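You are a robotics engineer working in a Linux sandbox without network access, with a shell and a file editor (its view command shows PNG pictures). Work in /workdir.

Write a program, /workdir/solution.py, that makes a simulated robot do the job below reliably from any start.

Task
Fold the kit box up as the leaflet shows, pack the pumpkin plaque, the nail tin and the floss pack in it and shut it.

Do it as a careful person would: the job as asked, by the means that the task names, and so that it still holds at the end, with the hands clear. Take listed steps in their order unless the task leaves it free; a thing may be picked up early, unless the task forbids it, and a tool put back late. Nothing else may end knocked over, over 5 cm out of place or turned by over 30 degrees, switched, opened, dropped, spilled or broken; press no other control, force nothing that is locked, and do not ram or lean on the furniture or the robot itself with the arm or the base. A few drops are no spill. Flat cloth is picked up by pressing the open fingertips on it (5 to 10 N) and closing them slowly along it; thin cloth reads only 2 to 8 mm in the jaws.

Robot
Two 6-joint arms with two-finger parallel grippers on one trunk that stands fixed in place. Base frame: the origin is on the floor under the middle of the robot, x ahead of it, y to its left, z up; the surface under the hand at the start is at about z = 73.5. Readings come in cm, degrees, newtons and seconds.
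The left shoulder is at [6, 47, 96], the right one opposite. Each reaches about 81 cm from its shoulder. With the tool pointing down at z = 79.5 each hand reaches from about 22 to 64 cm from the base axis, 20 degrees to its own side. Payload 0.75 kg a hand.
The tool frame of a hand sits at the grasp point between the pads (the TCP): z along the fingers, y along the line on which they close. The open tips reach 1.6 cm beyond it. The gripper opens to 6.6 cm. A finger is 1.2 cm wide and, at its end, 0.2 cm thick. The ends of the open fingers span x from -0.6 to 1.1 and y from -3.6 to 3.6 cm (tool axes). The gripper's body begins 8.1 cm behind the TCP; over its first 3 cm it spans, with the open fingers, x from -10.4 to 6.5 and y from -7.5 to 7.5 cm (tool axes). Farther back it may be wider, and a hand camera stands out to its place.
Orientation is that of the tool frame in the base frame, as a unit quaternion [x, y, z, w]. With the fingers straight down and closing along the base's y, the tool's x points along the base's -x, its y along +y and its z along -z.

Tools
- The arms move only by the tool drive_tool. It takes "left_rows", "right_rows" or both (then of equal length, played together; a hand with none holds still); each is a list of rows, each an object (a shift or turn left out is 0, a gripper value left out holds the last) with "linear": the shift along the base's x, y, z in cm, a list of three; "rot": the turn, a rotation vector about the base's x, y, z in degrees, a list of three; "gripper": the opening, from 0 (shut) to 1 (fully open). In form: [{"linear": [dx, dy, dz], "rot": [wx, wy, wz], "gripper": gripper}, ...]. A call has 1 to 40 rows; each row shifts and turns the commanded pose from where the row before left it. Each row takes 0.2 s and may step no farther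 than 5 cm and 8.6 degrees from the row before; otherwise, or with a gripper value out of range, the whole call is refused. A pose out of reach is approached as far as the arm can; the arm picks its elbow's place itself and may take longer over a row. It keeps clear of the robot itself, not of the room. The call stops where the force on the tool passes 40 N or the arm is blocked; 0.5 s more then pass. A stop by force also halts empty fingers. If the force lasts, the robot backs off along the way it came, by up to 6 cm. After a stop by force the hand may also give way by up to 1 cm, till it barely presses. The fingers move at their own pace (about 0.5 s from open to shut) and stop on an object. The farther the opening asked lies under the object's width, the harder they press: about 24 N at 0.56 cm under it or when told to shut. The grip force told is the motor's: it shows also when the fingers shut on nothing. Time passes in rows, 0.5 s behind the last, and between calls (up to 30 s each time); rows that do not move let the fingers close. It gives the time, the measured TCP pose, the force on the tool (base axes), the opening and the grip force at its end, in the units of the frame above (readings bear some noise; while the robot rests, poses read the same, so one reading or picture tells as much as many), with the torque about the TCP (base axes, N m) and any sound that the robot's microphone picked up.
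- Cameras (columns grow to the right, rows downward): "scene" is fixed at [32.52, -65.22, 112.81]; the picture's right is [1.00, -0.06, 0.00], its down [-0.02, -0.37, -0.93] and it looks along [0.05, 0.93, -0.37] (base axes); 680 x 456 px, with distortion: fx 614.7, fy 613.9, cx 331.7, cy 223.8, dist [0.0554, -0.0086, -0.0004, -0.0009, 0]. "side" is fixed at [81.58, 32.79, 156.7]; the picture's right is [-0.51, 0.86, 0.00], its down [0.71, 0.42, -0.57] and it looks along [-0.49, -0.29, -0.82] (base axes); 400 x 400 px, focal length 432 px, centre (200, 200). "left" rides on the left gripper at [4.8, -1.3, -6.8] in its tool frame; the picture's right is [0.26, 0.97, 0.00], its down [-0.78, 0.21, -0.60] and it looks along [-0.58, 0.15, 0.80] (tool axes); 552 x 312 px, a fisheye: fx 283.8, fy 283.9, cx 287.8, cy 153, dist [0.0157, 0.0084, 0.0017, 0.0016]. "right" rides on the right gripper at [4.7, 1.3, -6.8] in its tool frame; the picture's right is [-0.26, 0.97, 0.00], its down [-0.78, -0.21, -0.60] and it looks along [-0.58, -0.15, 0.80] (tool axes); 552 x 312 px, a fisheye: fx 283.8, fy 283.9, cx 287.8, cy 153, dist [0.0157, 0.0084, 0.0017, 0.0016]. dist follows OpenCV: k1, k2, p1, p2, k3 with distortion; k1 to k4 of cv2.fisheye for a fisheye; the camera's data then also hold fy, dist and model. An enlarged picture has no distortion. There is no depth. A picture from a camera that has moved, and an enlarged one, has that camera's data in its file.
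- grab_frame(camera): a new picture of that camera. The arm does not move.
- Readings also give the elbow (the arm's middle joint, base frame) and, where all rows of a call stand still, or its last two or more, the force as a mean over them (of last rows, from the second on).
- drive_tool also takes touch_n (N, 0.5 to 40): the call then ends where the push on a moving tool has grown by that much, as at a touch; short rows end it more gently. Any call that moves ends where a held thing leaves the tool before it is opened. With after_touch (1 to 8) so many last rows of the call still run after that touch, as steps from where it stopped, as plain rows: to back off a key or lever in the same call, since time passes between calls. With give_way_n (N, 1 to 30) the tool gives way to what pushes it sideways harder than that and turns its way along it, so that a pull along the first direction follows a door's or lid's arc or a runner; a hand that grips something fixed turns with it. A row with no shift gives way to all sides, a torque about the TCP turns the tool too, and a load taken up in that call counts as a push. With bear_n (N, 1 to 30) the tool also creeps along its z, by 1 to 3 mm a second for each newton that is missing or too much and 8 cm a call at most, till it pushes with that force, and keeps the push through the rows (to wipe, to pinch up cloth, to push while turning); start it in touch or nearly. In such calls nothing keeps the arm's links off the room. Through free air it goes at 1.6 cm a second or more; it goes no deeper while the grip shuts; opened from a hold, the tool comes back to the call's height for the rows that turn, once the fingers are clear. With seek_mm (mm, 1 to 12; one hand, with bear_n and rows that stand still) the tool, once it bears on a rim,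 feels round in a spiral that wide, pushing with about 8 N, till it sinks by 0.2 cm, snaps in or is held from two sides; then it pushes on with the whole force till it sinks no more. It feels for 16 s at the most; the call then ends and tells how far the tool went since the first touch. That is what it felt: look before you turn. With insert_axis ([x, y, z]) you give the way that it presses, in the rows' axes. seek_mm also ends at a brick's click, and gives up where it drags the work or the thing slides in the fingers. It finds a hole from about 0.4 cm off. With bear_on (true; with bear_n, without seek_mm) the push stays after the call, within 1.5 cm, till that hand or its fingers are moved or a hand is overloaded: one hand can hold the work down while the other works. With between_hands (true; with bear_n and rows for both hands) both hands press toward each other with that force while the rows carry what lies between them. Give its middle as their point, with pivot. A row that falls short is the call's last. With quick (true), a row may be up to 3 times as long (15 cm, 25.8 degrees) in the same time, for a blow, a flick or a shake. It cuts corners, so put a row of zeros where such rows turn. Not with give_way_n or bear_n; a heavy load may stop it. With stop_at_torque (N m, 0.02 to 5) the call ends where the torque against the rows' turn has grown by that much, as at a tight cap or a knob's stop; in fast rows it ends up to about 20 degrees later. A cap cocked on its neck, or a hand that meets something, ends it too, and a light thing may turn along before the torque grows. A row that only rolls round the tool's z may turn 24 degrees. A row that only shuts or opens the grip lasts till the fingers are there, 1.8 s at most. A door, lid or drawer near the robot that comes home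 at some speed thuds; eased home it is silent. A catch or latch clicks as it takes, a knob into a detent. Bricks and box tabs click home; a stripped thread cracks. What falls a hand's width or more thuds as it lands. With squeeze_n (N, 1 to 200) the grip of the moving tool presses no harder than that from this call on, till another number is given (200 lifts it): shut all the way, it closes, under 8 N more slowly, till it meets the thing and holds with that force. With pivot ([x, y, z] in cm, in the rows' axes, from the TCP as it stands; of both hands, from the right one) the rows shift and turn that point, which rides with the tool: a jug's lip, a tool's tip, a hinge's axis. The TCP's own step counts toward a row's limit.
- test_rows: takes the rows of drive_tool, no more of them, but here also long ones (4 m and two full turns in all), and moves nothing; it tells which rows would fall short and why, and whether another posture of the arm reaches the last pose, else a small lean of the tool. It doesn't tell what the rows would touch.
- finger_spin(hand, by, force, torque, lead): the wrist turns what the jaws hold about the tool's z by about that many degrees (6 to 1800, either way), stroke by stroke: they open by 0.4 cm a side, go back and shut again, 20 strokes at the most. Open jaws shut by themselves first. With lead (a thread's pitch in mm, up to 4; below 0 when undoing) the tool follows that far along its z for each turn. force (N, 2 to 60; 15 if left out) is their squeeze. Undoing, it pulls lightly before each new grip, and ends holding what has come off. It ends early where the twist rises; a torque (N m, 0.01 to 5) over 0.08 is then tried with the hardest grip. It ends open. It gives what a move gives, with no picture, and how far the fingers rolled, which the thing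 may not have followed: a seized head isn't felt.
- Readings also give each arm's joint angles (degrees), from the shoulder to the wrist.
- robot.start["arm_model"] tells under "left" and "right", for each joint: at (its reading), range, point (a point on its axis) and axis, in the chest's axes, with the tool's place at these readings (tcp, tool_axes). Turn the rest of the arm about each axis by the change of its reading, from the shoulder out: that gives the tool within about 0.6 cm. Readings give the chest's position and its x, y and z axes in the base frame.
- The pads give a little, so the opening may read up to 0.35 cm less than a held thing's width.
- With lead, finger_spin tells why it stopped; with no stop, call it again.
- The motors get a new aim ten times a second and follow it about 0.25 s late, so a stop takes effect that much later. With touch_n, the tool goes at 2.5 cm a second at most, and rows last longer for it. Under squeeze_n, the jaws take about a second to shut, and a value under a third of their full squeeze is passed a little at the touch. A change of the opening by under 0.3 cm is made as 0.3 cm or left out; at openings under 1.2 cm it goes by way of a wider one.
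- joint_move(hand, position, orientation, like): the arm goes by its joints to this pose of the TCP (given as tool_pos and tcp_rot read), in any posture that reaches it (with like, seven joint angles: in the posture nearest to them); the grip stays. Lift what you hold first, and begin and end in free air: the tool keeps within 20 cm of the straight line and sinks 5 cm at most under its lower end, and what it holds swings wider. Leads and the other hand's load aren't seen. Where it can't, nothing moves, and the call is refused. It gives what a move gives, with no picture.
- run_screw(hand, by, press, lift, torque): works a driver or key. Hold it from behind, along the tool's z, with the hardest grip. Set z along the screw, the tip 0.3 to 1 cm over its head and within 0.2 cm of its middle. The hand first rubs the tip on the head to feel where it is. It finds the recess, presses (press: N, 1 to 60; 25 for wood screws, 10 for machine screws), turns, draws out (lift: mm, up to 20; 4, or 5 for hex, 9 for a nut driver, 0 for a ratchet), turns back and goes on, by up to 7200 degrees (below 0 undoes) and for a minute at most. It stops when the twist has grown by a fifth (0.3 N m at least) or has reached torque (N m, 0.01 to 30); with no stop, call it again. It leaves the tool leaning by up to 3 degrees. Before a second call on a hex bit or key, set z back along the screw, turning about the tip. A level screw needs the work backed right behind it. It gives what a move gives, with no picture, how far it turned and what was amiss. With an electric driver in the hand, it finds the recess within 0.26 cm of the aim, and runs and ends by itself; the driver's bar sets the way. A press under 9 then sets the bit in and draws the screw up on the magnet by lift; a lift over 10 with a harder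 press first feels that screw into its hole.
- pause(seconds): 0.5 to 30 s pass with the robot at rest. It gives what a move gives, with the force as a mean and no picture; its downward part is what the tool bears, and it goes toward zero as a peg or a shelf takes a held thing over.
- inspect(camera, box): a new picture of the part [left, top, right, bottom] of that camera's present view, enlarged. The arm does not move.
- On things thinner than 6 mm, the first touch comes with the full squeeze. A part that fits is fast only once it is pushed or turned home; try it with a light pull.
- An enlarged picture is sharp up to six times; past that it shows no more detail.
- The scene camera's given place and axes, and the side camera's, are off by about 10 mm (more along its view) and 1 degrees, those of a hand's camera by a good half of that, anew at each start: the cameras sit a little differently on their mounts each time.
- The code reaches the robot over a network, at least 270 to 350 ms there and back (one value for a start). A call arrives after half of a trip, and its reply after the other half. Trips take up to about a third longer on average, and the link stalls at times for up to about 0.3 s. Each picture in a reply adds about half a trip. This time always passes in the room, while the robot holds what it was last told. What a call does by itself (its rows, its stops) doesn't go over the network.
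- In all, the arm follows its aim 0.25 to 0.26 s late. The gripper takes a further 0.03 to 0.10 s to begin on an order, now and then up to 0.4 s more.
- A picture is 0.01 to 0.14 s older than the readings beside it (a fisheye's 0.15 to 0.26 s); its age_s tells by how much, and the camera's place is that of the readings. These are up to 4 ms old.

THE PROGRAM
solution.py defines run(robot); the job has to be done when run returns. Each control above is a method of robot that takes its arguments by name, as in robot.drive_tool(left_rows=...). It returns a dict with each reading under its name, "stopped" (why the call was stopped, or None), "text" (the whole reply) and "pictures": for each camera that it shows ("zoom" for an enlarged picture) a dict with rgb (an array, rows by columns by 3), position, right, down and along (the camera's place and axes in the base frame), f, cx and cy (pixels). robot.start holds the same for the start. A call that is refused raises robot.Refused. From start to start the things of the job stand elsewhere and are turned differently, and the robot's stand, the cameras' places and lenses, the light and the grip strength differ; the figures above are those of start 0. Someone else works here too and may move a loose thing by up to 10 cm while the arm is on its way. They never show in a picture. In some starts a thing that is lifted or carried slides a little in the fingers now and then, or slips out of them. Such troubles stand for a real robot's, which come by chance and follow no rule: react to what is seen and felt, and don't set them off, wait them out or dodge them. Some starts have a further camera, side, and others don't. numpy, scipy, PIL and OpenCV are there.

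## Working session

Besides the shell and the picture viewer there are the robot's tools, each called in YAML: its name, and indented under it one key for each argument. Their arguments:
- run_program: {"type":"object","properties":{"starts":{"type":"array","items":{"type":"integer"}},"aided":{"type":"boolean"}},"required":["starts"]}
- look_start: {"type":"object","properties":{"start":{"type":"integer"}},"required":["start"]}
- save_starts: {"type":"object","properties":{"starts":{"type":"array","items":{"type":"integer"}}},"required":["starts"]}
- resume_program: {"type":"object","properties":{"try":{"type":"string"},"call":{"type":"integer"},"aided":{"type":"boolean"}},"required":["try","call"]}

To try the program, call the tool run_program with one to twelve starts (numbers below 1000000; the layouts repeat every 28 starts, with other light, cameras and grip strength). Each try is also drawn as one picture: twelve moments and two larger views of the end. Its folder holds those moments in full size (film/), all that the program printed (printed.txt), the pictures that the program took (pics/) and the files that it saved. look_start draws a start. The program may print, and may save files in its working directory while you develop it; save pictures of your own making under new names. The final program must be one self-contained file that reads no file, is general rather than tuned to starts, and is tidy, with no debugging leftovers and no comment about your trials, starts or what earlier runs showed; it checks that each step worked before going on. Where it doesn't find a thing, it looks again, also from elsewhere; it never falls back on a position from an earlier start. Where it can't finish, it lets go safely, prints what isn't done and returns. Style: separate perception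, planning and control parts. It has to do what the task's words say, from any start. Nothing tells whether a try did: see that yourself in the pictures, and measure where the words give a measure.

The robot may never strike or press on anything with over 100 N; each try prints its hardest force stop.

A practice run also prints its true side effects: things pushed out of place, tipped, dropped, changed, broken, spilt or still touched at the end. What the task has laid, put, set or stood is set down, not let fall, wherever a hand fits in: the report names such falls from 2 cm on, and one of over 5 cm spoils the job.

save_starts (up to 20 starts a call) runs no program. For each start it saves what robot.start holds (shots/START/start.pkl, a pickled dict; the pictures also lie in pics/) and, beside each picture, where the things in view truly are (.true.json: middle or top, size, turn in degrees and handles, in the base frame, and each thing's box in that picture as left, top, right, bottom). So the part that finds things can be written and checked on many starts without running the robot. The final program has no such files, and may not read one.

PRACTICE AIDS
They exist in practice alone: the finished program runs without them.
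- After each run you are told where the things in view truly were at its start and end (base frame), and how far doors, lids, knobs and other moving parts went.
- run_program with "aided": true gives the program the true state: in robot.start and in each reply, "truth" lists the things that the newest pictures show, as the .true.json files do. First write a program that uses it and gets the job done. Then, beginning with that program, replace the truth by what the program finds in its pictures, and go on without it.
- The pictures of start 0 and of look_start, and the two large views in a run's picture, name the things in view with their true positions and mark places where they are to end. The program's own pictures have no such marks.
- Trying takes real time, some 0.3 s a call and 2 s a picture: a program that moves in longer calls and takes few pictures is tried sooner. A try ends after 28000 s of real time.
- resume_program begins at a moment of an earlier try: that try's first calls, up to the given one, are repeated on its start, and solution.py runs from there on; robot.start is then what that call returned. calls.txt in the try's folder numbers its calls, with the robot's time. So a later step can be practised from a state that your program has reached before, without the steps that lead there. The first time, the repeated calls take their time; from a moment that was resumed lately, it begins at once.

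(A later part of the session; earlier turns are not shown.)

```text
truly, at the end (base frame, cm): kit box middle [40.0, 9.8, 73.6], turned -4.0 degrees; pumpkin plaque middle [40.2, 13.5, 74.6], turned 85.0 degrees; kit box inside top [40.0, 10.0, 73.8], turned -4.0 degrees; nail tin middle [37.1, 7.5, 74.6], turned -96.0 degrees; floss pack middle [42.5, 7.4, 74.6], turned -94.0 degrees; string pin middle [30.8, -28.4, 75.9], turned -90.0 degrees; string pin middle [34.8, -28.4, 75.9], turned -90.0 degrees; string-art panel middle [36.8, -44.0, 74.9], turned -90.0 degrees; string pin middle [26.8, -28.4, 75.9], turned -90.0 degrees; string pin middle [38.8, -28.4, 75.9], turned -90.0 degrees; string pin middle [42.8, -28.4, 75.9], turned -90.0 degrees; string pin middle [30.8, -23.6, 75.9], turned -90.0 degrees; string pin middle [34.8, -23.6, 75.9], turned -90.0 degrees; string pin middle [26.8, -23.6, 75.9], turned -90.0 degrees; string pin middle [38.8, -23.6, 75.9], turned -90.0 degrees; pin holder middle [34.8, -26.0, 74.5], turned -90.0 degrees
truly, parts that move: kit box right back ear turns from 90 (shut) to 0 (open) degrees: 0 at the start, -21.3 to 172 on the way, 89.6 at the end; kit box back wall turns from 90 (shut) to 0 (open) degrees: -0 at the start, -1.3 to 90.6 on the way, 87.7 at the end; kit box right side turns from 90 (shut) to 0 (open) degrees: -0 at the start, -0 to 146.6 on the way, 89.6 at the end; kit box right lid wing turns from 90 (shut) to 0 (open) degrees: 0 at the start, 0 to 172 on the way, 92.3 at the end; kit box lid turns from 90 (shut) to 0 (open) degrees: 0 at the start, -65.2 to 93.4 on the way, 93.2 at the end; kit box left back ear turns from 90 (shut) to 0 (open) degrees: 0 at the start, -20.6 to 172 on the way, 89.5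 at the end; kit box right front ear turns from 90 (shut) to 0 (open) degrees: -0 at the start, -21.1 to 163.6 on the way, 89.6 at the end; kit box left side turns from 90 (shut) to 0 (open) degrees: -0 at the start, -0 to 146.5 on the way, 89.6 at the end

start 16: the program ran to its end; ended at 2622 s after 948 calls; force stops 1, the hardest at 40 N; side effects: none; picture: runs/091_start16/film.png
truly, at the start (base frame, cm): kit box middle [35.7, 11.0, 73.6], turned 5.0 degrees; pumpkin plaque middle [47.9, -13.1, 74.3], turned -20.0 degrees; kit box inside top [35.7, 11.2, 73.8], turned 5.0 degrees; nail tin middle [25.0, -16.9, 74.3], turned -88.0 degrees; floss pack middle [33.8, -16.2, 74.3], turned 161.0 degrees; kit box left side middle [25.4, 10.2, 73.6], turned to -0.0 degrees (shut 90.0, open 0.0); kit box front wall middle [36.5, 0.7, 73.6], turned to -0.0 degrees (shut 90.0, open 0.0); kit box back wall middle [34.8, 21.3, 73.6], turned to -0.0 degrees (shut 90.0, open 0.0); string pin middle [30.8, -23.6, 75.9], turned -90.0 degrees; kit box right side middle [46.0, 11.9, 73.6], turned to -0.0 degrees (shut 90.0, open 0.0); string pin middle [26.8, -23.6, 75.9], turned -90.0 degrees; kit box left front ear middle [26.3, -0.1, 73.6], turned to -0.0 degrees (shut 90.0, open 0.0); string pin middle [34.8, -23.6, 75.9], turned -90.0 degrees; kit box wall top middle [36.8, -2.2, 73.6], turned to -0.0 degrees (shut 90.0, open 0.0); kit box left back ear middle [24.6, 20.4, 73.6], turned to 0.0 degrees (shut 90.0, open 0.0); string pin middle [38.8, -23.6, 75.9], turned -90.0 degrees
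truly, at the end (base frame, cm): kit box middle [38.1, 12.4, 73.6], turned 7.0 degrees; pumpkin plaque middle [37.8, 15.5, 74.6], turned 96.0 degrees; kit box inside top [38.1, 12.5, 73.8], turned 7.0 degrees; nail tin middle [35.9, 9.5, 74.6], turned -83.0 degrees; floss pack middle [41.0, 9.9, 74.6], turned 98.0 degrees; string pin middle [26.8, -28.4, 75.9], turned -90.0 degrees; string pin middle [30.8, -28.4, 75.9], turned -90.0 degrees; string-art panel middle [36.8, -44.0, 74.9], turned -90.0 degrees; string pin middle [34.8, -28.4, 75.9], turned -90.0 degrees; string pin middle [38.8, -28.4, 75.9], turned -90.0 degrees; string pin middle [26.8, -23.6, 75.9], turned -90.0 degrees; string pin middle [30.8, -23.6, 75.9], turned -90.0 degrees; string pin middle [34.8, -23.6, 75.9], turned -90.0 degrees; string pin middle [42.8, -28.4, 75.9], turned -90.0 degrees; pin holder middle [34.8, -26.0, 74.5], turned -90.0 degrees; string pin middle [38.8, -23.6, 75.9], turned -90.0 degrees
truly, parts that move: kit box left side turns from 90 (shut) to 0 (open) degrees: -0 at the start, -0 to 143.4 on the way, 89.8 at the end; kit box front wall turns from 90 (shut) to 0 (open) degrees: -0 at the start, -0.1 to 90.8 on the way, 89.5 at the end; kit box back wall turns from 90 (shut) to 0 (open) degrees: -0 at the start, -1.6 to 90.6 on the way, 87.7 at the end; kit box right side turns from 90 (shut) to 0 (open) degrees: -0 at the start, -0 to 144.1 on the way, 89.8 at the end; kit box left front ear turns from 90 (shut) to 0 (open) degrees: -0 at the start, -14.2 to 168 on the way, 89.6 at the end; kit box wall top turns from 90 (shut) to 0 (open) degrees: -0 at the start, -0.1 to 95 on the way, 93.6 at the end; kit box left back ear turns from 90 (shut) to 0 (open) degrees: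 0 at the start, -14.3 to 172 on the way, 89.5 at the end; kit box lid turns from 90 (shut) to 0 (open) degrees: 0 at the start, -0.8 to 93.9 on the way, 93.7 at the end

start 17: the program ran to its end; ended at 2505 s after 866 calls; force stops 0; side effects: none; picture: runs/091_start17/film.png
truly, at the start (base frame, cm): kit box middle [33.7, 17.0, 73.6], turned -23.0 degrees; pumpkin plaque middle [46.5, -11.0, 74.3], turned 54.0 degrees; kit box inside top [33.8, 17.1, 73.8], turned -23.0 degrees; nail tin middle [23.3, -8.4, 74.3], turned 24.0 degrees; floss pack middle [49.6, 4.4, 74.3], turned -170.0 degrees; string pin middle [34.8, -18.6, 75.9], turned -90.0 degrees; string pin middle [30.8, -18.6, 75.9], turned -90.0 degrees; string pin middle [38.8, -18.6, 75.9], turned -90.0 degrees; string pin middle [26.8, -18.6, 75.9], turned -90.0 degrees; string pin middle [34.8, -23.4, 75.9], turned -90.0 degrees; string pin middle [30.8, -23.4, 75.9], turned -90.0 degrees; string pin middle [42.8, -18.6, 75.9], turned -90.0 degrees; string pin middle [38.8, -23.4, 75.9], turned -90.0 degrees; string pin middle [26.8, -23.4, 75.9], turned -90.0 degrees; pin holder middle [34.8, -21.0, 74.5], turned -90.0 degrees; string pin middle [42.8, -23.4, 75.9], turned -90.0 degrees
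truly, at the end (base frame, cm): kit box middle [48.9, 13.3, 73.6], turned -10.0 degrees; pumpkin plaque middle [49.5, 16.9, 74.6], turned 79.0 degrees; kit box inside top [48.9, 13.5, 73.8], turned -10.0 degrees; nail tin middle [45.8, 11.4, 74.6], turned 80.0 degrees; string-art panel middle [36.8, -39.0, 74.9], turned -90.0 degrees; string pin middle [26.8, -23.4, 75.9], turned -90.0 degrees; string pin middle [30.8, -23.4, 75.9], turned -90.0 degrees; stem cutout middle [30.5, -56.4, 74.1], turned -20.0 degrees; string pin middle [34.8, -23.4, 75.9], turned -90.0 degrees; string pin middle [38.8, -23.4, 75.9], turned -90.0 degrees; string pin middle [26.8, -18.6, 75.9], turned -90.0 degrees; leaf cutout middle [40.8, -57.0, 74.1], turned 70.0 degrees; string pin middle [30.8, -18.6, 75.9], turned -90.0 degrees; string pin middle [42.8, -23.4, 75.9], turned -90.0 degrees; string pin middle [34.8, -18.6, 75.9], turned -90.0 degrees; pin holder middle [34.8, -21.0, 74.5], turned -90.0 degrees
truly, parts that move: kit box back wall turns from 90 (shut) to 0 (open) degrees: -0 at the start, -1.6 to 90.6 on the way, 87.8 at the end; kit box right side turns from 90 (shut) to 0 (open) degrees: -0 at the start, -0 to 146 on the way, 89.6 at the end; kit box right back ear turns from 90 (shut) to 0 (open) degrees: 0 at the start, -20.3 to 172 on the way, 89.7 at the end; kit box left side turns from 90 (shut) to 0 (open) degrees: -0 at the start, -0 to 145.1 on the way, 89.6 at the end; kit box left back ear turns from 90 (shut) to 0 (open) degrees: 0 at the start, -18.4 to 172 on the way, 89.7 at the end; kit box front wall turns from 90 (shut) to 0 (open) degrees: -0 at the start, -0.1 to 90.8 on the way, 89.5 at the end; kit box right front ear turns from 90 (shut) to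 0 (open) degrees: -0 at the start, -20.1 to 161.4 on the way, 89.6 at the end; kit box lid turns from 90 (shut) to 0 (open) degrees: 0 at the start, -0.6 to 93.8 on the way, 93.8 at the end

start 18: the program ran to its end; ended at 2942 s after 1044 calls; force stops 3, the hardest at 43 N; side effects: none; picture: runs/091_start18/film.png
truly, at the start (base frame, cm): kit box middle [39.5, 17.7, 73.6], turned -3.0 degrees; pumpkin plaque middle [60.4, -5.0, 74.3], turned -115.0 degrees; kit box inside top [39.5, 17.8, 73.8], turned -3.0 degrees; nail tin middle [23.8, -5.1, 74.3], turned -13.0 degrees; floss pack middle [40.2, -11.1, 74.3], turned 79.0 degrees; string pin middle [34.8, -18.6, 75.9], turned -90.0 degrees; string pin middle [30.8, -18.6, 75.9], turned -90.0 degrees; string pin middle [38.8, -18.6, 75.9], turned -90.0 degrees; string pin middle [26.8, -18.6, 75.9], turned -90.0 degrees; string pin middle [34.8, -23.4, 75.9], turned -90.0 degrees; string pin middle [42.8, -18.6, 75.9], turned -90.0 degrees; string pin middle [30.8, -23.4, 75.9], turned -90.0 degrees; kit box left side middle [29.1, 18.2, 73.6], turned to -0.0 degrees (shut 90.0, open 0.0); string pin middle [38.8, -23.4, 75.9], turned -90.0 degrees; string pin middle [26.8, -23.4, 75.9], turned -90.0 degrees; kit box back wall middle [39.9, 28.0, 73.6], turned to -0.0 degrees (shut 90.0, open 0.0)
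truly, at the end (base frame, cm): kit box middle [39.0, -9.3, 73.6], turned -1.0 degrees; pumpkin plaque middle [38.0, -8.2, 74.6], turned 69.0 degrees; kit box inside top [39.0, -9.2, 73.8], turned -1.0 degrees; nail tin middle [34.0, -12.9, 74.6], turned 101.0 degrees; floss pack middle [41.7, -13.2, 74.6], turned 89.0 degrees; string-art panel middle [36.8, -39.0, 74.9], turned -90.0 degrees; string pin middle [26.8, -23.7, 75.9], turned -91.0 degrees; string pin middle [30.7, -23.7, 75.9], turned -91.0 degrees; stem cutout middle [30.5, -56.4, 74.1], turned -20.0 degrees; string pin middle [34.7, -23.8, 75.9], turned -91.0 degrees; string pin middle [38.7, -23.8, 75.9], turned -91.0 degrees; kit box lid flap middle [39.3, 17.1, 81.8], turned to 65.5 degrees (shut 90.0, open 0.0); leaf cutout middle [40.8, -57.0, 74.1], turned 70.0 degrees; string pin middle [42.7, -23.8, 75.9], turned -91.0 degrees; string pin middle [26.8, -18.9, 75.9], turned -91.0 degrees; string pin middle [30.8, -18.9, 75.9], turned -91.0 degrees
truly, parts that move: kit box left side turns from 90 (shut) to 0 (open) degrees: -0 at the start, -0 to 147 on the way, 89.8 at the end; kit box back wall turns from 90 (shut) to 0 (open) degrees: -0 at the start, -1.7 to 89.1 on the way, 37.1 at the end; kit box front wall turns from 90 (shut) to 0 (open) degrees: -0 at the start, -0.1 to 90.5 on the way, 89.5 at the end; kit box right side turns from 90 (shut) to 0 (open) degrees: -0 at the start, -0 to 145.4 on the way, 89.8 at the end; kit box wall top turns from 90 (shut) to 0 (open) degrees: -0 at the start, -0 to 94 on the way, 91.8 at the end; kit box left front ear turns from 90 (shut) to 0 (open) degrees: -0 at the start, -22.6 to 165.5 on the way, 89.6 at the end; kit box left back ear turns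 from 90 (shut) to 0 (open) degrees: 0 at the start, -22.8 to 172 on the way, 95.7 at the end; kit box right front ear turns from 90 (shut) to 0 (open) degrees: -0 at the start, -17.7 to 162 on the way, 89.6 at the end

start 19: the program ran to its end; ended at 2375 s after 880 calls; force stops 0; side effects: none; picture: runs/091_start19/film.png
truly, at the start (base frame, cm): kit box middle [39.7, 6.6, 73.6], turned 36.0 degrees; pumpkin plaque middle [42.1, -19.5, 74.3], turned 133.0 degrees; kit box inside top [39.6, 6.7, 73.8], turned 36.0 degrees; nail tin middle [32.7, -18.6, 74.3], turned -26.0 degrees; floss pack middle [57.7, -16.7, 74.3], turned 20.0 degrees; kit box left side middle [31.3, 0.5, 73.6], turned to -0.0 degrees (shut 90.0, open 0.0); kit box back wall middle [33.6, 14.9, 73.6], turned to -0.0 degrees (shut 90.0, open 0.0); kit box left back ear middle [25.3, 8.9, 73.6], turned to 0.0 degrees (shut 90.0, open 0.0); kit box front wall middle [45.7, -1.8, 73.6], turned to -0.0 degrees (shut 90.0, open 0.0); string pin middle [38.8, -28.6, 75.9], turned -90.0 degrees; string pin middle [42.8, -28.6, 75.9], turned -90.0 degrees; kit box right side middle [48.0, 12.6, 73.6], turned to -0.0 degrees (shut 90.0, open 0.0); kit box left front ear middle [37.3, -7.8, 73.6], turned to -0.0 degrees (shut 90.0, open 0.0); string pin middle [34.8, -28.6, 75.9], turned -90.0 degrees; string pin middle [38.8, -33.4, 75.9], turned -90.0 degrees; string pin middle [42.8, -33.4, 75.9], turned -90.0 degrees
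truly, at the end (base frame, cm): kit box middle [42.0, 9.1, 73.6], turned -3.0 degrees; pumpkin plaque middle [42.3, 13.0, 74.6], turned 84.0 degrees; kit box inside top [42.0, 9.3, 73.8], turned -3.0 degrees; nail tin middle [39.6, 6.8, 74.6], turned -93.0 degrees; floss pack middle [44.7, 6.2, 74.6], turned -93.0 degrees; string pin middle [26.8, -33.4, 75.9], turned -90.0 degrees; string pin middle [30.8, -33.4, 75.9], turned -90.0 degrees; string pin middle [34.8, -33.4, 75.9], turned -90.0 degrees; string pin middle [26.8, -28.6, 75.9], turned -90.0 degrees; string pin middle [30.8, -28.6, 75.9], turned -90.0 degrees; string pin middle [38.8, -33.4, 75.9], turned -90.0 degrees; string pin middle [34.8, -28.6, 75.9], turned -90.0 degrees; string-art panel middle [36.8, -49.0, 74.9], turned -90.0 degrees; pin holder middle [34.8, -31.0, 74.5], turned -90.0 degrees; string pin middle [42.8, -33.4, 75.9], turned -90.0 degrees; string pin middle [38.8, -28.6, 75.9], turned -90.0 degrees
truly, parts that move: kit box left side turns from 90 (shut) to 0 (open) degrees: -0 at the start, -0 to 144.2 on the way, 89.6 at the end; kit box back wall turns from 90 (shut) to 0 (open) degrees: -0 at the start, -1.6 to 90.6 on the way, 87.7 at the end; kit box left back ear turns from 90 (shut) to 0 (open) degrees: 0 at the start, -15.6 to 172 on the way, 90 at the end; kit box front wall turns from 90 (shut) to 0 (open) degrees: -0 at the start, -0.1 to 90.7 on the way, 89.5 at the end; kit box right side turns from 90 (shut) to 0 (open) degrees: -0 at the start, -0 to 145.7 on the way, 89.6 at the end; kit box left front ear turns from 90 (shut) to 0 (open) degrees: -0 at the start, -15.4 to 166.3 on the way, 89.6 at the end; kit box right back ear turns from 90 (shut) to 0 (open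) degrees: 0 at the start, -19.6 to 172 on the way, 89.8 at the end; kit box wall top turns from 90 (shut) to 0 (open) degrees: -0 at the start, -0 to 90.9 on the way, 90.4 at the end

start 20: the program ran to its end; ended at 2252 s after 845 calls; force stops 0; side effects: none; picture: runs/091_start20/film.png
truly, at the start (base frame, cm): kit box middle [27.0, 14.1, 73.6], turned 19.0 degrees; pumpkin plaque middle [50.3, -4.3, 74.3], turned -6.0 degrees; kit box inside top [27.0, 14.3, 73.8], turned 19.0 degrees; nail tin middle [25.0, -11.6, 74.3], turned 24.0 degrees; floss pack middle [35.5, -11.0, 74.3], turned 74.0 degrees; kit box right side middle [36.8, 17.4, 73.6], turned to -0.0 degrees (shut 90.0, open 0.0); string pin middle [30.8, -18.6, 75.9], turned -90.0 degrees; string pin middle [34.8, -18.6, 75.9], turned -90.0 degrees; kit box right front ear middle [40.1, 7.7, 73.6], turned to -0.0 degrees (shut 90.0, open 0.0); string pin middle [26.8, -18.6, 75.9], turned -90.0 degrees; string pin middle [38.8, -18.6, 75.9], turned -90.0 degrees; kit box right back ear middle [33.5, 27.1, 73.6], turned to 0.0 degrees (shut 90.0, open 0.0); string pin middle [30.8, -23.4, 75.9], turned -90.0 degrees; string pin middle [34.8, -23.4, 75.9], turned -90.0 degrees; string pin middle [42.8, -18.6, 75.9], turned -90.0 degrees; string pin middle [26.8, -23.4, 75.9], turned -90.0 degrees
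truly, at the end (base frame, cm): kit box middle [41.6, 13.6, 73.6], turned 25.0 degrees; pumpkin plaque middle [40.4, 16.5, 74.6], turned 113.0 degrees; kit box inside top [41.6, 13.8, 73.8], turned 25.0 degrees; nail tin middle [29.1, -4.6, 75.4], turned 23.0 degrees; floss pack middle [35.5, -11.0, 74.3], turned 74.0 degrees; kit box lid flap middle [29.6, 39.4, 75.5], turned to 56.0 degrees (shut 90.0, open 0.0); string-art panel middle [36.8, -39.0, 74.9], turned -90.0 degrees; kit box left lid wing middle [26.2, 29.0, 75.7], turned to 81.9 degrees (shut 90.0, open 0.0); kit box right lid wing middle [39.3, 35.1, 75.7], turned to 96.8 degrees (shut 90.0, open 0.0); kit box lid middle [33.1, 31.9, 73.6], turned to -0.0 degrees (shut 90.0, open 0.0); string pin middle [30.8, -23.4, 75.9], turned -90.0 degrees; string pin middle [26.8, -23.4, 75.9], turned -90.0 degrees; string pin middle [34.8, -23.4, 75.9], turned -90.0 degrees; stem cutout middle [30.5, -56.4, 74.1], turned -20.0 degrees; string pin middle [38.8, -23.4, 75.9], turned -90.0 degrees; string pin middle [42.8, -23.4, 75.9], turned -90.0 degrees
truly, parts that move: kit box right side turns from 90 (shut) to 0 (open) degrees: -0 at the start, -0 to 143 on the way, 88.9 at the end; kit box right front ear turns from 90 (shut) to 0 (open) degrees: -0 at the start, -12.8 to 160.6 on the way, 89.6 at the end; kit box right back ear turns from 90 (shut) to 0 (open) degrees: 0 at the start, -13 to 172 on the way, 95.7 at the end; kit box front wall turns from 90 (shut) to 0 (open) degrees: -0 at the start, -0.3 to 91.5 on the way, 89.5 at the end; kit box back wall turns from 90 (shut) to 0 (open) degrees: -0 at the start, -1.7 to 0.4 on the way, 0 at the end; kit box wall top turns from 90 (shut) to 0 (open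) degrees: -0 at the start, -0.2 to 84.8 on the way, 84.6 at the end; kit box inner wall turns from 90 (shut) to 0 (open) degrees: -0 at the start, -0.2 to 119.1 on the way, 94.5 at the end; kit box right lid wing turns from 90 (shut) to 0 (open) degrees: 0 at the start, 0 to 172 on the way, 96.8 at the end

start 21: the program ran to its end; ended at 2402 s after 891 calls; force stops 1, the hardest at 40 N; side effects: none; picture: runs/091_start21/film.png
truly, at the start (base frame, cm): kit box middle [35.6, 8.0, 73.6], turned -15.0 degrees; pumpkin plaque middle [47.5, -21.7, 74.3], turned -90.0 degrees; kit box inside top [35.6, 8.2, 73.8], turned -15.0 degrees; nail tin middle [25.5, -20.1, 74.3], turned -145.0 degrees; floss pack middle [46.2, -13.5, 74.3], turned 152.0 degrees; string pin middle [34.8, -28.6, 75.9], turned -90.0 degrees; string pin middle [38.8, -28.6, 75.9], turned -90.0 degrees; string pin middle [30.8, -28.6, 75.9], turned -90.0 degrees; string pin middle [42.8, -28.6, 75.9], turned -90.0 degrees; string pin middle [26.8, -28.6, 75.9], turned -90.0 degrees; string pin middle [34.8, -33.4, 75.9], turned -90.0 degrees; kit box left side middle [25.6, 10.7, 73.6], turned to -0.0 degrees (shut 90.0, open 0.0); string pin middle [38.8, -33.4, 75.9], turned -90.0 degrees; string pin middle [30.8, -33.4, 75.9], turned -90.0 degrees; string pin middle [42.8, -33.4, 75.9], turned -90.0 degrees; kit box left front ear middle [23.0, 0.8, 73.6], turned to -0.0 degrees (shut 90.0, open 0.0)
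truly, at the end (base frame, cm): kit box middle [41.8, 11.4, 73.6], turned -1.0 degrees; pumpkin plaque middle [42.1, 14.9, 74.6], turned 93.0 degrees; kit box inside top [41.9, 11.6, 73.8], turned -1.0 degrees; nail tin middle [39.2, 8.7, 74.6], turned -91.0 degrees; floss pack middle [44.6, 8.7, 74.6], turned 89.0 degrees; string pin middle [26.8, -33.4, 75.9], turned -90.0 degrees; string pin middle [30.8, -33.4, 75.9], turned -90.0 degrees; string pin middle [34.8, -33.4, 75.9], turned -90.0 degrees; string pin middle [38.8, -33.4, 75.9], turned -90.0 degrees; string pin middle [26.8, -28.6, 75.9], turned -90.0 degrees; string pin middle [30.8, -28.6, 75.9], turned -90.0 degrees; string pin middle [34.8, -28.6, 75.9], turned -90.0 degrees; string-art panel middle [36.8, -49.0, 74.9], turned -90.0 degrees; string pin middle [42.8, -33.4, 75.9], turned -90.0 degrees; pin holder middle [34.8, -31.0, 74.5], turned -90.0 degrees; string pin middle [38.8, -28.6, 75.9], turned -90.0 degrees
truly, parts that move: kit box left side turns from 90 (shut) to 0 (open) degrees: -0 at the start, -0 to 144.6 on the way, 89.5 at the end; kit box left front ear turns from 90 (shut) to 0 (open) degrees: -0 at the start, -16.6 to 164.4 on the way, 89.6 at the end; kit box left back ear turns from 90 (shut) to 0 (open) degrees: 0 at the start, -16.8 to 172 on the way, 90.7 at the end; kit box back wall turns from 90 (shut) to 0 (open) degrees: -0 at the start, -1.5 to 90.6 on the way, 87.8 at the end; kit box left lid wing turns from 90 (shut) to 0 (open) degrees: 0 at the start, 0 to 171.9 on the way, 95.7 at the end; kit box lid turns from 90 (shut) to 0 (open) degrees: 0 at the start, -0.5 to 92.7 on the way, 92.7 at the end; kit box right lid wing turns from 90 (shut) to 0 (open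) degrees: 0 at the start, 0 to 172 on the way, 96.2 at the end; kit box right side turns from 90 (shut) to 0 (open) degrees: -0 at the start, -0 to 144.8 on the way, 89.5 at the end

start 22: the program ran to its end; ended at 2554 s after 921 calls; force stops 1, the hardest at 40 N; side effects: none; picture: runs/091_start22/film.png
truly, at the start (base frame, cm): kit box middle [29.0, 18.1, 73.6], turned -24.0 degrees; pumpkin plaque middle [41.7, -10.9, 74.3], turned 148.0 degrees; kit box inside top [29.1, 18.3, 73.8], turned -24.0 degrees; nail tin middle [25.9, -7.3, 74.3], turned -38.0 degrees; floss pack middle [49.8, -1.9, 74.3], turned 126.0 degrees; string pin middle [26.8, -18.6, 75.9], turned -90.0 degrees; string pin middle [30.8, -18.6, 75.9], turned -90.0 degrees; kit box inner wall middle [22.4, 3.3, 73.6], turned to -0.0 degrees (shut 90.0, open 0.0); string pin middle [34.8, -18.6, 75.9], turned -90.0 degrees; kit box right front ear middle [34.3, 4.6, 73.6], turned to -0.0 degrees (shut 90.0, open 0.0); kit box wall top middle [23.6, 6.0, 73.6], turned to -0.0 degrees (shut 90.0, open 0.0); string pin middle [38.8, -18.6, 75.9], turned -90.0 degrees; kit box front wall middle [24.8, 8.7, 73.6], turned to -0.0 degrees (shut 90.0, open 0.0); kit box back wall middle [33.2, 27.5, 73.6], turned to -0.0 degrees (shut 90.0, open 0.0); string pin middle [26.8, -23.4, 75.9], turned -90.0 degrees; string pin middle [30.8, -23.4, 75.9], turned -90.0 degrees
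truly, at the end (base frame, cm): kit box middle [43.3, 14.9, 73.6], turned -3.0 degrees; pumpkin plaque middle [43.2, 18.4, 74.6], turned 85.0 degrees; kit box inside top [43.3, 15.1, 73.8], turned -3.0 degrees; nail tin middle [40.6, 12.4, 74.6], turned -95.0 degrees; floss pack middle [45.7, 12.0, 74.6], turned 87.0 degrees; string-art panel middle [36.8, -39.0, 74.9], turned -90.0 degrees; string pin middle [26.8, -23.4, 75.9], turned -90.0 degrees; string pin middle [30.8, -23.4, 75.9], turned -90.0 degrees; string pin middle [34.8, -23.4, 75.9], turned -90.0 degrees; stem cutout middle [30.5, -56.4, 74.1], turned -20.0 degrees; string pin middle [38.8, -23.4, 75.9], turned -90.0 degrees; kit box left back ear middle [38.9, 22.5, 76.3], turned to 89.5 degrees (shut 90.0, open 0.0); string pin middle [26.8, -18.6, 75.9], turned -90.0 degrees; string pin middle [30.8, -18.6, 75.9], turned -90.0 degrees; leaf cutout middle [40.8, -57.0, 74.1], turned 70.0 degrees; string pin middle [42.8, -23.4, 75.9], turned -90.0 degrees
truly, parts that move: kit box inner wall turns from 90 (shut) to 0 (open) degrees: -0 at the start, -0.3 to 115 on the way, 87 at the end; kit box right front ear turns from 90 (shut) to 0 (open) degrees: -0 at the start, -12.2 to 165.3 on the way, 89.6 at the end; kit box wall top turns from 90 (shut) to 0 (open) degrees: -0 at the start, -0 to 92.6 on the way, 92.2 at the end; kit box front wall turns from 90 (shut) to 0 (open) degrees: -0 at the start, -0.1 to 91.3 on the way, 89.5 at the end; kit box back wall turns from 90 (shut) to 0 (open) degrees: -0 at the start, -0.6 to 90.6 on the way, 87.7 at the end; kit box right back ear turns from 90 (shut) to 0 (open) degrees: 0 at the start, -12.4 to 172 on the way, 89.5 at the end; kit box right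 side turns from 90 (shut) to 0 (open) degrees: -0 at the start, -0 to 142.8 on the way, 89.6 at the end; kit box lid turns from 90 (shut) to 0 (open) degrees: 0 at the start, -0.5 to 94 on the way, 94 at the end

start 23: the program ran to its end; ended at 2559 s after 910 calls; force stops 3, the hardest at 44 N; side effects: none; picture: runs/091_start23/film.png
truly, at the start (base frame, cm): kit box middle [33.3, 17.1, 73.6], turned -16.0 degrees; pumpkin plaque middle [51.5, -3.5, 74.3], turned -2.0 degrees; kit box inside top [33.4, 17.3, 73.8], turned -16.0 degrees; nail tin middle [24.5, -6.5, 74.3], turned -69.0 degrees; floss pack middle [42.6, -4.5, 74.3], turned 96.0 degrees; string pin middle [34.8, -13.6, 75.9], turned -90.0 degrees; string pin middle [30.8, -13.6, 75.9], turned -90.0 degrees; string pin middle [38.8, -13.6, 75.9], turned -90.0 degrees; string pin middle [26.8, -13.6, 75.9], turned -90.0 degrees; string pin middle [34.8, -18.4, 75.9], turned -90.0 degrees; string pin middle [30.8, -18.4, 75.9], turned -90.0 degrees; string pin middle [42.8, -13.6, 75.9], turned -90.0 degrees; string pin middle [38.8, -18.4, 75.9], turned -90.0 degrees; string pin middle [26.8, -18.4, 75.9], turned -90.0 degrees; pin holder middle [34.8, -16.0, 74.5], turned -90.0 degrees; string pin middle [42.8, -18.4, 75.9], turned -90.0 degrees
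truly, at the end (base frame, cm): kit box middle [38.5, 14.4, 73.6], turned 4.0 degrees; pumpkin plaque middle [38.3, 17.7, 74.6], turned 98.0 degrees; kit box inside top [38.5, 14.5, 73.8], turned 4.0 degrees; nail tin middle [36.2, 11.2, 74.6], turned -86.0 degrees; floss pack middle [41.3, 11.8, 74.6], turned -86.0 degrees; stem cutout middle [30.5, -51.4, 74.1], turned -20.0 degrees; string-art panel middle [36.8, -34.0, 74.9], turned -90.0 degrees; leaf cutout middle [40.8, -52.0, 74.1], turned 70.0 degrees; kit box left back ear middle [33.3, 21.3, 76.3], turned to 89.5 degrees (shut 90.0, open 0.0); string pin middle [26.8, -18.4, 75.9], turned -90.0 degrees; kit box back wall middle [38.0, 22.1, 76.3], turned to 87.6 degrees (shut 90.0, open 0.0); string pin middle [30.8, -18.4, 75.9], turned -90.0 degrees; string pin middle [34.8, -18.4, 75.9], turned -90.0 degrees; kit box right back ear middle [42.7, 22.1, 76.3], turned to 89.5 degrees (shut 90.0, open 0.0); string pin middle [38.8, -18.4, 75.9], turned -90.0 degrees; kit box lid middle [38.5, 15.1, 78.9], turned to 92.5 degrees (shut 90.0, open 0.0)
truly, parts that move: kit box back wall turns from 90 (shut) to 0 (open) degrees: -0 at the start, -1.4 to 90.6 on the way, 87.6 at the end; kit box right side turns from 90 (shut) to 0 (open) degrees: -0 at the start, -0 to 144.5 on the way, 89.6 at the end; kit box right back ear turns from 90 (shut) to 0 (open) degrees: 0 at the start, -15.4 to 172 on the way, 89.5 at the end; kit box left side turns from 90 (shut) to 0 (open) degrees: -0 at the start, -0 to 147 on the way, 89.6 at the end; kit box front wall turns from 90 (shut) to 0 (open) degrees: -0 at the start, -0.5 to 90.5 on the way, 89.5 at the end; kit box left back ear turns from 90 (shut) to 0 (open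) degrees: 0 at the start, -21.8 to 172 on the way, 89.5 at the end; kit box right front ear turns from 90 (shut) to 0 (open) degrees: -0 at the start, -15.2 to 162.7 on the way, 89.6 at the end; kit box wall top turns from 90 (shut) to 0 (open) degrees: -0 at the start, -0 to 92.4 on the way, 91.3 at the end
```

```bash
cd /workdir; for s in 10 11 13 14 16 17 18 19 20 21 22 23; do echo "== $s"; grep -E "STOP|WITHDRAW|FAIL|DONE" runs/091_start$s/log.txt | grep -v "held thing" | cut -c1-210; done
```

```text
== 10
865 DONE 2485s
== 11
894 DONE 2627s
== 13
482 WITHDRAW Trouble('a move fell short: row 3 (row 3: joint 2 at its end (1 is at the shoulder); short by 0.8 cm and 1.0 degrees)')
507 FAIL TypeError("unsupported operand type(s) for *: 'int' and 'NoneType'") [('experiment', 2186), ('work', 2045), ('fold_tray', 1973), ('lock_front', 1949), ('work_front', 1941), ('g', 2103), ('attempt', 185
507 WITHDRAW TypeError("unsupported operand type(s) for *: 'int' and 'NoneType'")
== 14
894 DONE 2566s
== 16
181 STOP stopped in row 3 (left hand): the force on the tool passed its limit at 40 N (the readings are from after the 
181 WITHDRAW Trouble('a move fell short: stopped in row 3 (left hand): the force on the tool passed its limit at 40 N (the readings are from after the stop); the c
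786 WITHDRAW Trouble('the item was not grasped')
947 DONE 2789s
== 17
865 DONE 2699s
== 18
618 STOP stopped in row 8 (left hand): the force on the tool passed its limit at 40 N (the readings are from after the 
618 WITHDRAW Trouble('a move fell short: stopped in row 8 (left hand): the force on the tool passed its limit at 40 N (the readings are from after the stop); the c
749 STOP stopped in row 7 (left hand): the force on the tool passed its limit at 43 N (the readings are from after the 
749 WITHDRAW Trouble('a move fell short: stopped in row 7 (left hand): the force on the tool passed its limit at 43 N (the readings are from after the stop); the c
919 STOP stopped in row 21 (left hand): the arm was blocked (hand on something outside); the commanded pose is now the 
919 WITHDRAW Trouble('a move fell short: stopped in row 21 (left hand): the arm was blocked (hand on something outside); the commanded pose is now the measured one
973 WITHDRAW Trouble('the box is not as expected')
1004 STOP stopped in row 5 (left hand): the force on the tool passed its limit at 42 N (the readings are from after the 
1004 WITHDRAW Trouble('a move fell short: stopped in row 5 (left hand): the force on the tool passed its limit at 42 N (the readings are from after the stop); the c
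1040 FAIL Trouble('the lid does not stay shut') [('experiment', 2186), ('work', 2051), ('shut_lid', 2036)]
1040 WITHDRAW Trouble('the lid does not stay shut')
== 19
879 DONE 2548s
== 20
765 WITHDRAW Trouble('the item was not grasped')
780 WITHDRAW Trouble('the item was not grasped')
793 WITHDRAW Trouble('the item was not grasped')
806 WITHDRAW Trouble('the item was not grasped')
819 WITHDRAW Trouble('the item was not grasped')
832 WITHDRAW Trouble('the item was not grasped')
841 FAIL Trouble('the nail tin does not get into the box') [('experiment', 2186), ('work', 2049), ('pack', 2003)]
841 WITHDRAW Trouble('the nail tin does not get into the box')
== 21
158 STOP stopped in row 5 (left hand): the force on the tool passed its limit at 40 N (the readings are from after the 
158 WITHDRAW Trouble('a move fell short: stopped in row 5 (left hand): the force on the tool passed its limit at 40 N (the readings are from after the stop); the c
732 WITHDRAW Trouble('the item was not grasped')
890 DONE 2524s
== 22
633 STOP stopped in row 5 (left hand): the force on the tool passed its limit at 40 N (the readings are from after the 
633 WITHDRAW Trouble('a move fell short: stopped in row 5 (left hand): the force on the tool passed its limit at 40 N (the readings are from after the stop); the c
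920 DONE 2761s
== 23
671 STOP stopped in row 5 (left hand): the force on the tool passed its limit at 40 N (the readings are from after the 
671 WITHDRAW Trouble('a move fell short: stopped in row 5 (left hand): the force on the tool passed its limit at 40 N (the readings are from after the stop); the c
700 STOP stopped in row 5 (left hand): the force on the tool passed its limit at 40 N (the readings are from after the 
700 WITHDRAW Trouble('a move fell short: stopped in row 5 (left hand): the force on the tool passed its limit at 40 N (the readings are from after the stop); the c
749 STOP stopped in row 6 (left hand): the force on the tool passed its limit at 44 N (the readings are from after the 
749 WITHDRAW Trouble('a move fell short: stopped in row 6 (left hand): the force on the tool passed its limit at 44 N (the readings are from after the stop); the c
909 DONE 2723s
```

```bash
cd /workdir && echo 13; grep -nE "place|WITHDRAW|TRACE|FAIL|route" runs/091_start13/log.txt | cut -c1-260; tail -22 runs/091_start13/log.txt | cut -c1-330; echo; echo 20; awk '$1>=735 && $1<=795' runs/091_start20/log.txt | cut -c1-170
```

```text
13
1:3 route left [-5.4 -1.9 0.5 0.5 0.5 0.5 0.5 0.5 0.5 0.5 0.5 0.5 0.5]
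9:121 place [29.9 20.3 51.5] -> [35.9 22.3 67.5] -0.5 -> 3.1 2.9
17:201 place [36.0 24.6 67.9] -> [31.5 16.6 83.9] -0.7 -> 2.1 2.1
26:263 place [32.6 18.2 65.8] -> [40.1 18.2 81.8] -4.5 -> 2.2 1.8
34:311 place [41.8 19.7 87.4] -> [40.3 17.7 79.4] 0.5 -> 3.0 2.4
51:422 place [39.3 17.6 78.9] -> [37.8 17.6 70.9] -8.3 -> -3.6 -3.6
53:429 place [37.9 17.7 71.3] -> [37.9 17.7 71.3] -3.6 -> -3.6 -3.6
56:435 TRACE front top inner m-3.6
66:448 place [37.9 17.7 71.4] -> [37.9 17.7 71.4] -3.6 -> -3.6 -3.6
69:454 TRACE front top inner m-3.6
79:467 place [37.9 17.7 71.5] -> [37.9 17.7 71.5] -3.6 -> -3.6 -3.6
82:473 TRACE front top inner m-3.6
89:482 WITHDRAW Trouble('a move fell short: row 3 (row 3: joint 2 at its end (1 is at the shoulder); short by 0.8 cm and 1.0 degrees)')
91:491 place [37.3 18.3 71.7] -> [37.3 18.3 71.7] -3.6 -> -3.6 -3.6
94:497 TRACE front top inner left side right side left front ear right front ear m-3.6
103:507 FAIL TypeError("unsupported operand type(s) for *: 'int' and 'NoneType'") [('experiment', 2186), ('work', 2045), ('fold_tray', 1973), ('lock_front', 1949), ('work_front', 1941), ('g', 2103), ('attempt', 1855), ('g', 2103), ('lock_front', 1648), ('on_ri
104:507 WITHDRAW TypeError("unsupported operand type(s) for *: 'int' and 'NoneType'")
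475    l [-0.0 7.9 1.9] F -0 -0 1 | 0 0 22  | [0.0 0.0 -0.0]
476    l [-0.1 8.2 0.3] F -1 -3 11 | 0 0 22  | [0.0 0.0 -0.0]
477    l [-0.1 8.2 0.2] F -0 -1 16 | 0 0 22  | [0.0 0.0 -0.0]
479    r [-17.9 -1.8 9.1] F 1 -0 -2 | 0 ? ?  | [0.0 0.0 -0.0]
480    r [-15.4 3.8 10.1] F -2 0 -1 | 0 0 ?  | [0.0 0.0 -0.0]
481    r [-14.4 7.0 10.2] F 0 -0 2 | 0 0 22  | [0.0 0.0 -0.0]
482 WITHDRAW Trouble('a move fell short: row 3 (row 3: joint 2 at its end (1 is at the shoulder); short by 0.8 cm and 1.0 degrees)')
491 left fr=-1/0 in=17/22 ^22 e [-0.0 -0.0 0.7] 0.86/277/29
491 place [37.3 18.3 71.7] -> [37.3 18.3 71.7] -3.6 -> -3.6 -3.6
494 right e [0.1 0.1 0.4] 0.73/198/99 OFF lbe79/69
497 left e [0.0 0.1 0.8] 0.79/265/99 OFF lbe79/69
497 TRACE front top inner left side right side left front ear right front ear m-3.6
499    l [0.1 8.1 1.8] F -0 -2 1 | 0 0 22 84 85 90 90  | [0.0 -0.0 -0.0]
500    l [0.1 8.2 0.3] F -0 1 9 | 0 0 22 84 85 90 90  | [0.0 -0.0 -0.0]
501    l [0.1 8.2 0.2] F -1 -1 18 | 0 0 22 84 85 90 90  | [0.0 -0.0 -0.0]
503    r [-18.1 -2.0 9.1] F -2 1 -1 | 0 ? ? 84 85 90 90  | [0.0 -0.0 -0.0]
504    r [-15.5 3.7 10.2] F -1 1 1 | 0 0 22 84 85 90 90  | [0.0 -0.0 -0.0]
505    r [-14.8 6.9 9.5] F 1 -0 0 | 0 0 22 84 85 90 90  | [0.0 -0.0 -0.0]
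506    l [0.0 5.0 7.6] F 1 3 2 | 0 0 22 84 85 90 90  | [0.0 -0.0 -0.0]
507    l [0.0 4.9 4.6] F 1 2 2 | 0 0 22 84 85 90 90  | [0.0 -0.0 -0.0]
507 FAIL TypeError("unsupported operand type(s) for *: 'int' and 'NoneType'") [('experiment', 2186), ('work', 2045), ('fold_tray', 1973), ('lock_front', 1949), ('work_front', 1941), ('g', 2103), ('attempt', 1855), ('g', 2103), ('lock_front', 1648), ('on_ridge', 1038), ('fingertip', 1008)]
507 WITHDRAW TypeError("unsupported operand type(s) for *: 'int' and 'NoneType'")

20
735    r [0.5 0.1 7.6] F 1 0 1 | w6.6 | [0.0 0.0 -0.0]
736    r [0.4 0.1 2.9] F -0 -0 1 | w5.7 | [0.0 0.0 -0.0]
737    r [0.5 0.3 0.7] F -1 -1 2 | w5.7 | [0.0 0.0 -0.0]
738    r [0.6 0.1 0.6] F -1 -1 1 | w3.8 | [-0.0 0.2 -1.0]
739 STOP stopped in row 16 (right hand): the held thing left the tool; the commanded pose is now the measured one
739 WITHDRAW Trouble('a move fell short: stopped in row 16 (right hand): the held thing left the tool; the commanded pose is now the measured one')
740    r [0.3 -1.7 7.7] F -0 -0 -2 | w6.6 | [5.7 4.2 -111.0]
741    r [0.5 -1.3 8.6] F 1 -0 -1 | w6.6 | [5.7 4.2 -111.0]
744 find nail tin [1.0 0.4 9.3] 0.3
747 find nail tin [-0.3 -0.5 -19.7] 0.5
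747 haul nail tin left 1.8 w 3.8 lean 0.0 [27.3 -6.5 72.0] -> [40.0 9.3 113.9]
749 left e [0.1 0.0 0.1] 0.70/312/99 OFF lbe99/93 lw92/82
751 find nail tin None 
753 find nail tin [0.7 0.6 8.3] 0.4
753 haul nail tin left 1.8 w 3.8 lean 0.0 [28.3 -5.4 100.0] -> [40.0 9.3 113.9]
755 left e [0.1 0.1 0.2] 0.77/261/99 OFF lbe99/93
757 find nail tin [0.4 -0.9 24.3] 0.5
757 haul nail tin left 0.8 w 3.8 lean 0.0 [28.0 -6.9 116.0] -> [40.0 9.3 113.9]
759 left e [0.0 0.1 0.3] 0.68/219/99 OFF lbe99/93
761 find nail tin [0.6 -0.7 24.3] 0.5
761 TRACE
762    l [0.5 0.5 7.1] F -4 -1 -0 | w6.6 | [0.0 0.0 -0.0]
763    l [0.5 0.5 2.4] F -2 -1 0 | w5.7 | [0.0 0.0 -0.0]
764    l [0.6 0.6 0.2] F -6 -3 1 | w5.7 | [0.0 0.0 -0.0]
765    l [0.7 0.1 0.1] F -3 0 1 | w1.5 | [0.0 0.3 24.0]
765 WITHDRAW Trouble('the item was not grasped')
766    l [1.1 0.0 1.0] F 1 0 -2 | w6.6 | [0.0 0.3 24.0]
767    l [1.6 0.0 8.8] F 0 0 -2 | w6.6 | [0.0 0.3 24.0]
770 find nail tin [0.3 -0.4 -20.7] 0.4
770 haul nail tin left 1.7 w 3.8 lean 0.0 [28.2 -6.4 -85.0] -> [39.9 9.3 114.0]
772 left e [0.1 0.1 0.2] 0.66/289/99 OFF lbe99/93 lw92/82
774 find nail tin None 
776 find nail tin [-0.3 0.4 -16.7] 0.4
776 TRACE
777    l [-0.6 -0.0 7.7] F 1 -0 2 | w6.6 | [0.0 -0.0 -0.0]
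778    l [-0.5 -0.0 2.6] F -3 1 2 | w5.7 | [0.0 -0.0 -0.0]
779    l [-0.7 -0.0 0.3] F -6 -0 1 | w5.7 | [0.0 -0.0 -0.0]
780    l [-0.6 0.1 0.3] F -5 -1 1 | w1.6 | [-0.0 -0.3 -18.0]
780 WITHDRAW Trouble('the item was not grasped')
781    l [-0.2 0.2 1.2] F 3 1 -2 | w6.6 | [-0.0 -0.3 -18.0]
782    l [0.0 0.2 8.5] F -0 0 -2 | w6.6 | [-0.0 -0.3 -18.0]
785 find nail tin [-0.1 0.2 25.3] 0.4
785 haul nail tin left 1.7 w 3.8 lean 0.0 [27.5 -5.8 123.0] -> [40.0 9.3 113.9]
787 left e [0.0 0.1 0.3] 0.71/269/99 OFF lbe99/93
789 find nail tin [0.7 -0.7 24.3] 0.5
789 TRACE
790    l [0.6 0.6 7.5] F -6 -2 0 | w6.6 | [0.0 0.0 0.0]
791    l [0.9 0.7 2.9] F 1 1 2 | w5.7 | [0.0 0.0 0.0]
792    l [0.7 0.7 0.5] F 1 0 1 | w5.7 | [0.0 0.0 0.0]
793    l [0.7 0.1 0.3] F 1 -0 2 | w1.5 | [-0.1 0.3 24.0]
793 WITHDRAW Trouble('the item was not grasped')
794    l [0.8 0.0 0.7] F 1 -0 -2 | w6.6 | [-0.1 0.3 24.0]
795    l [1.1 -0.0 8.3] F 1 0 -1 | w6.6 | [-0.1 0.3 24.0]
```

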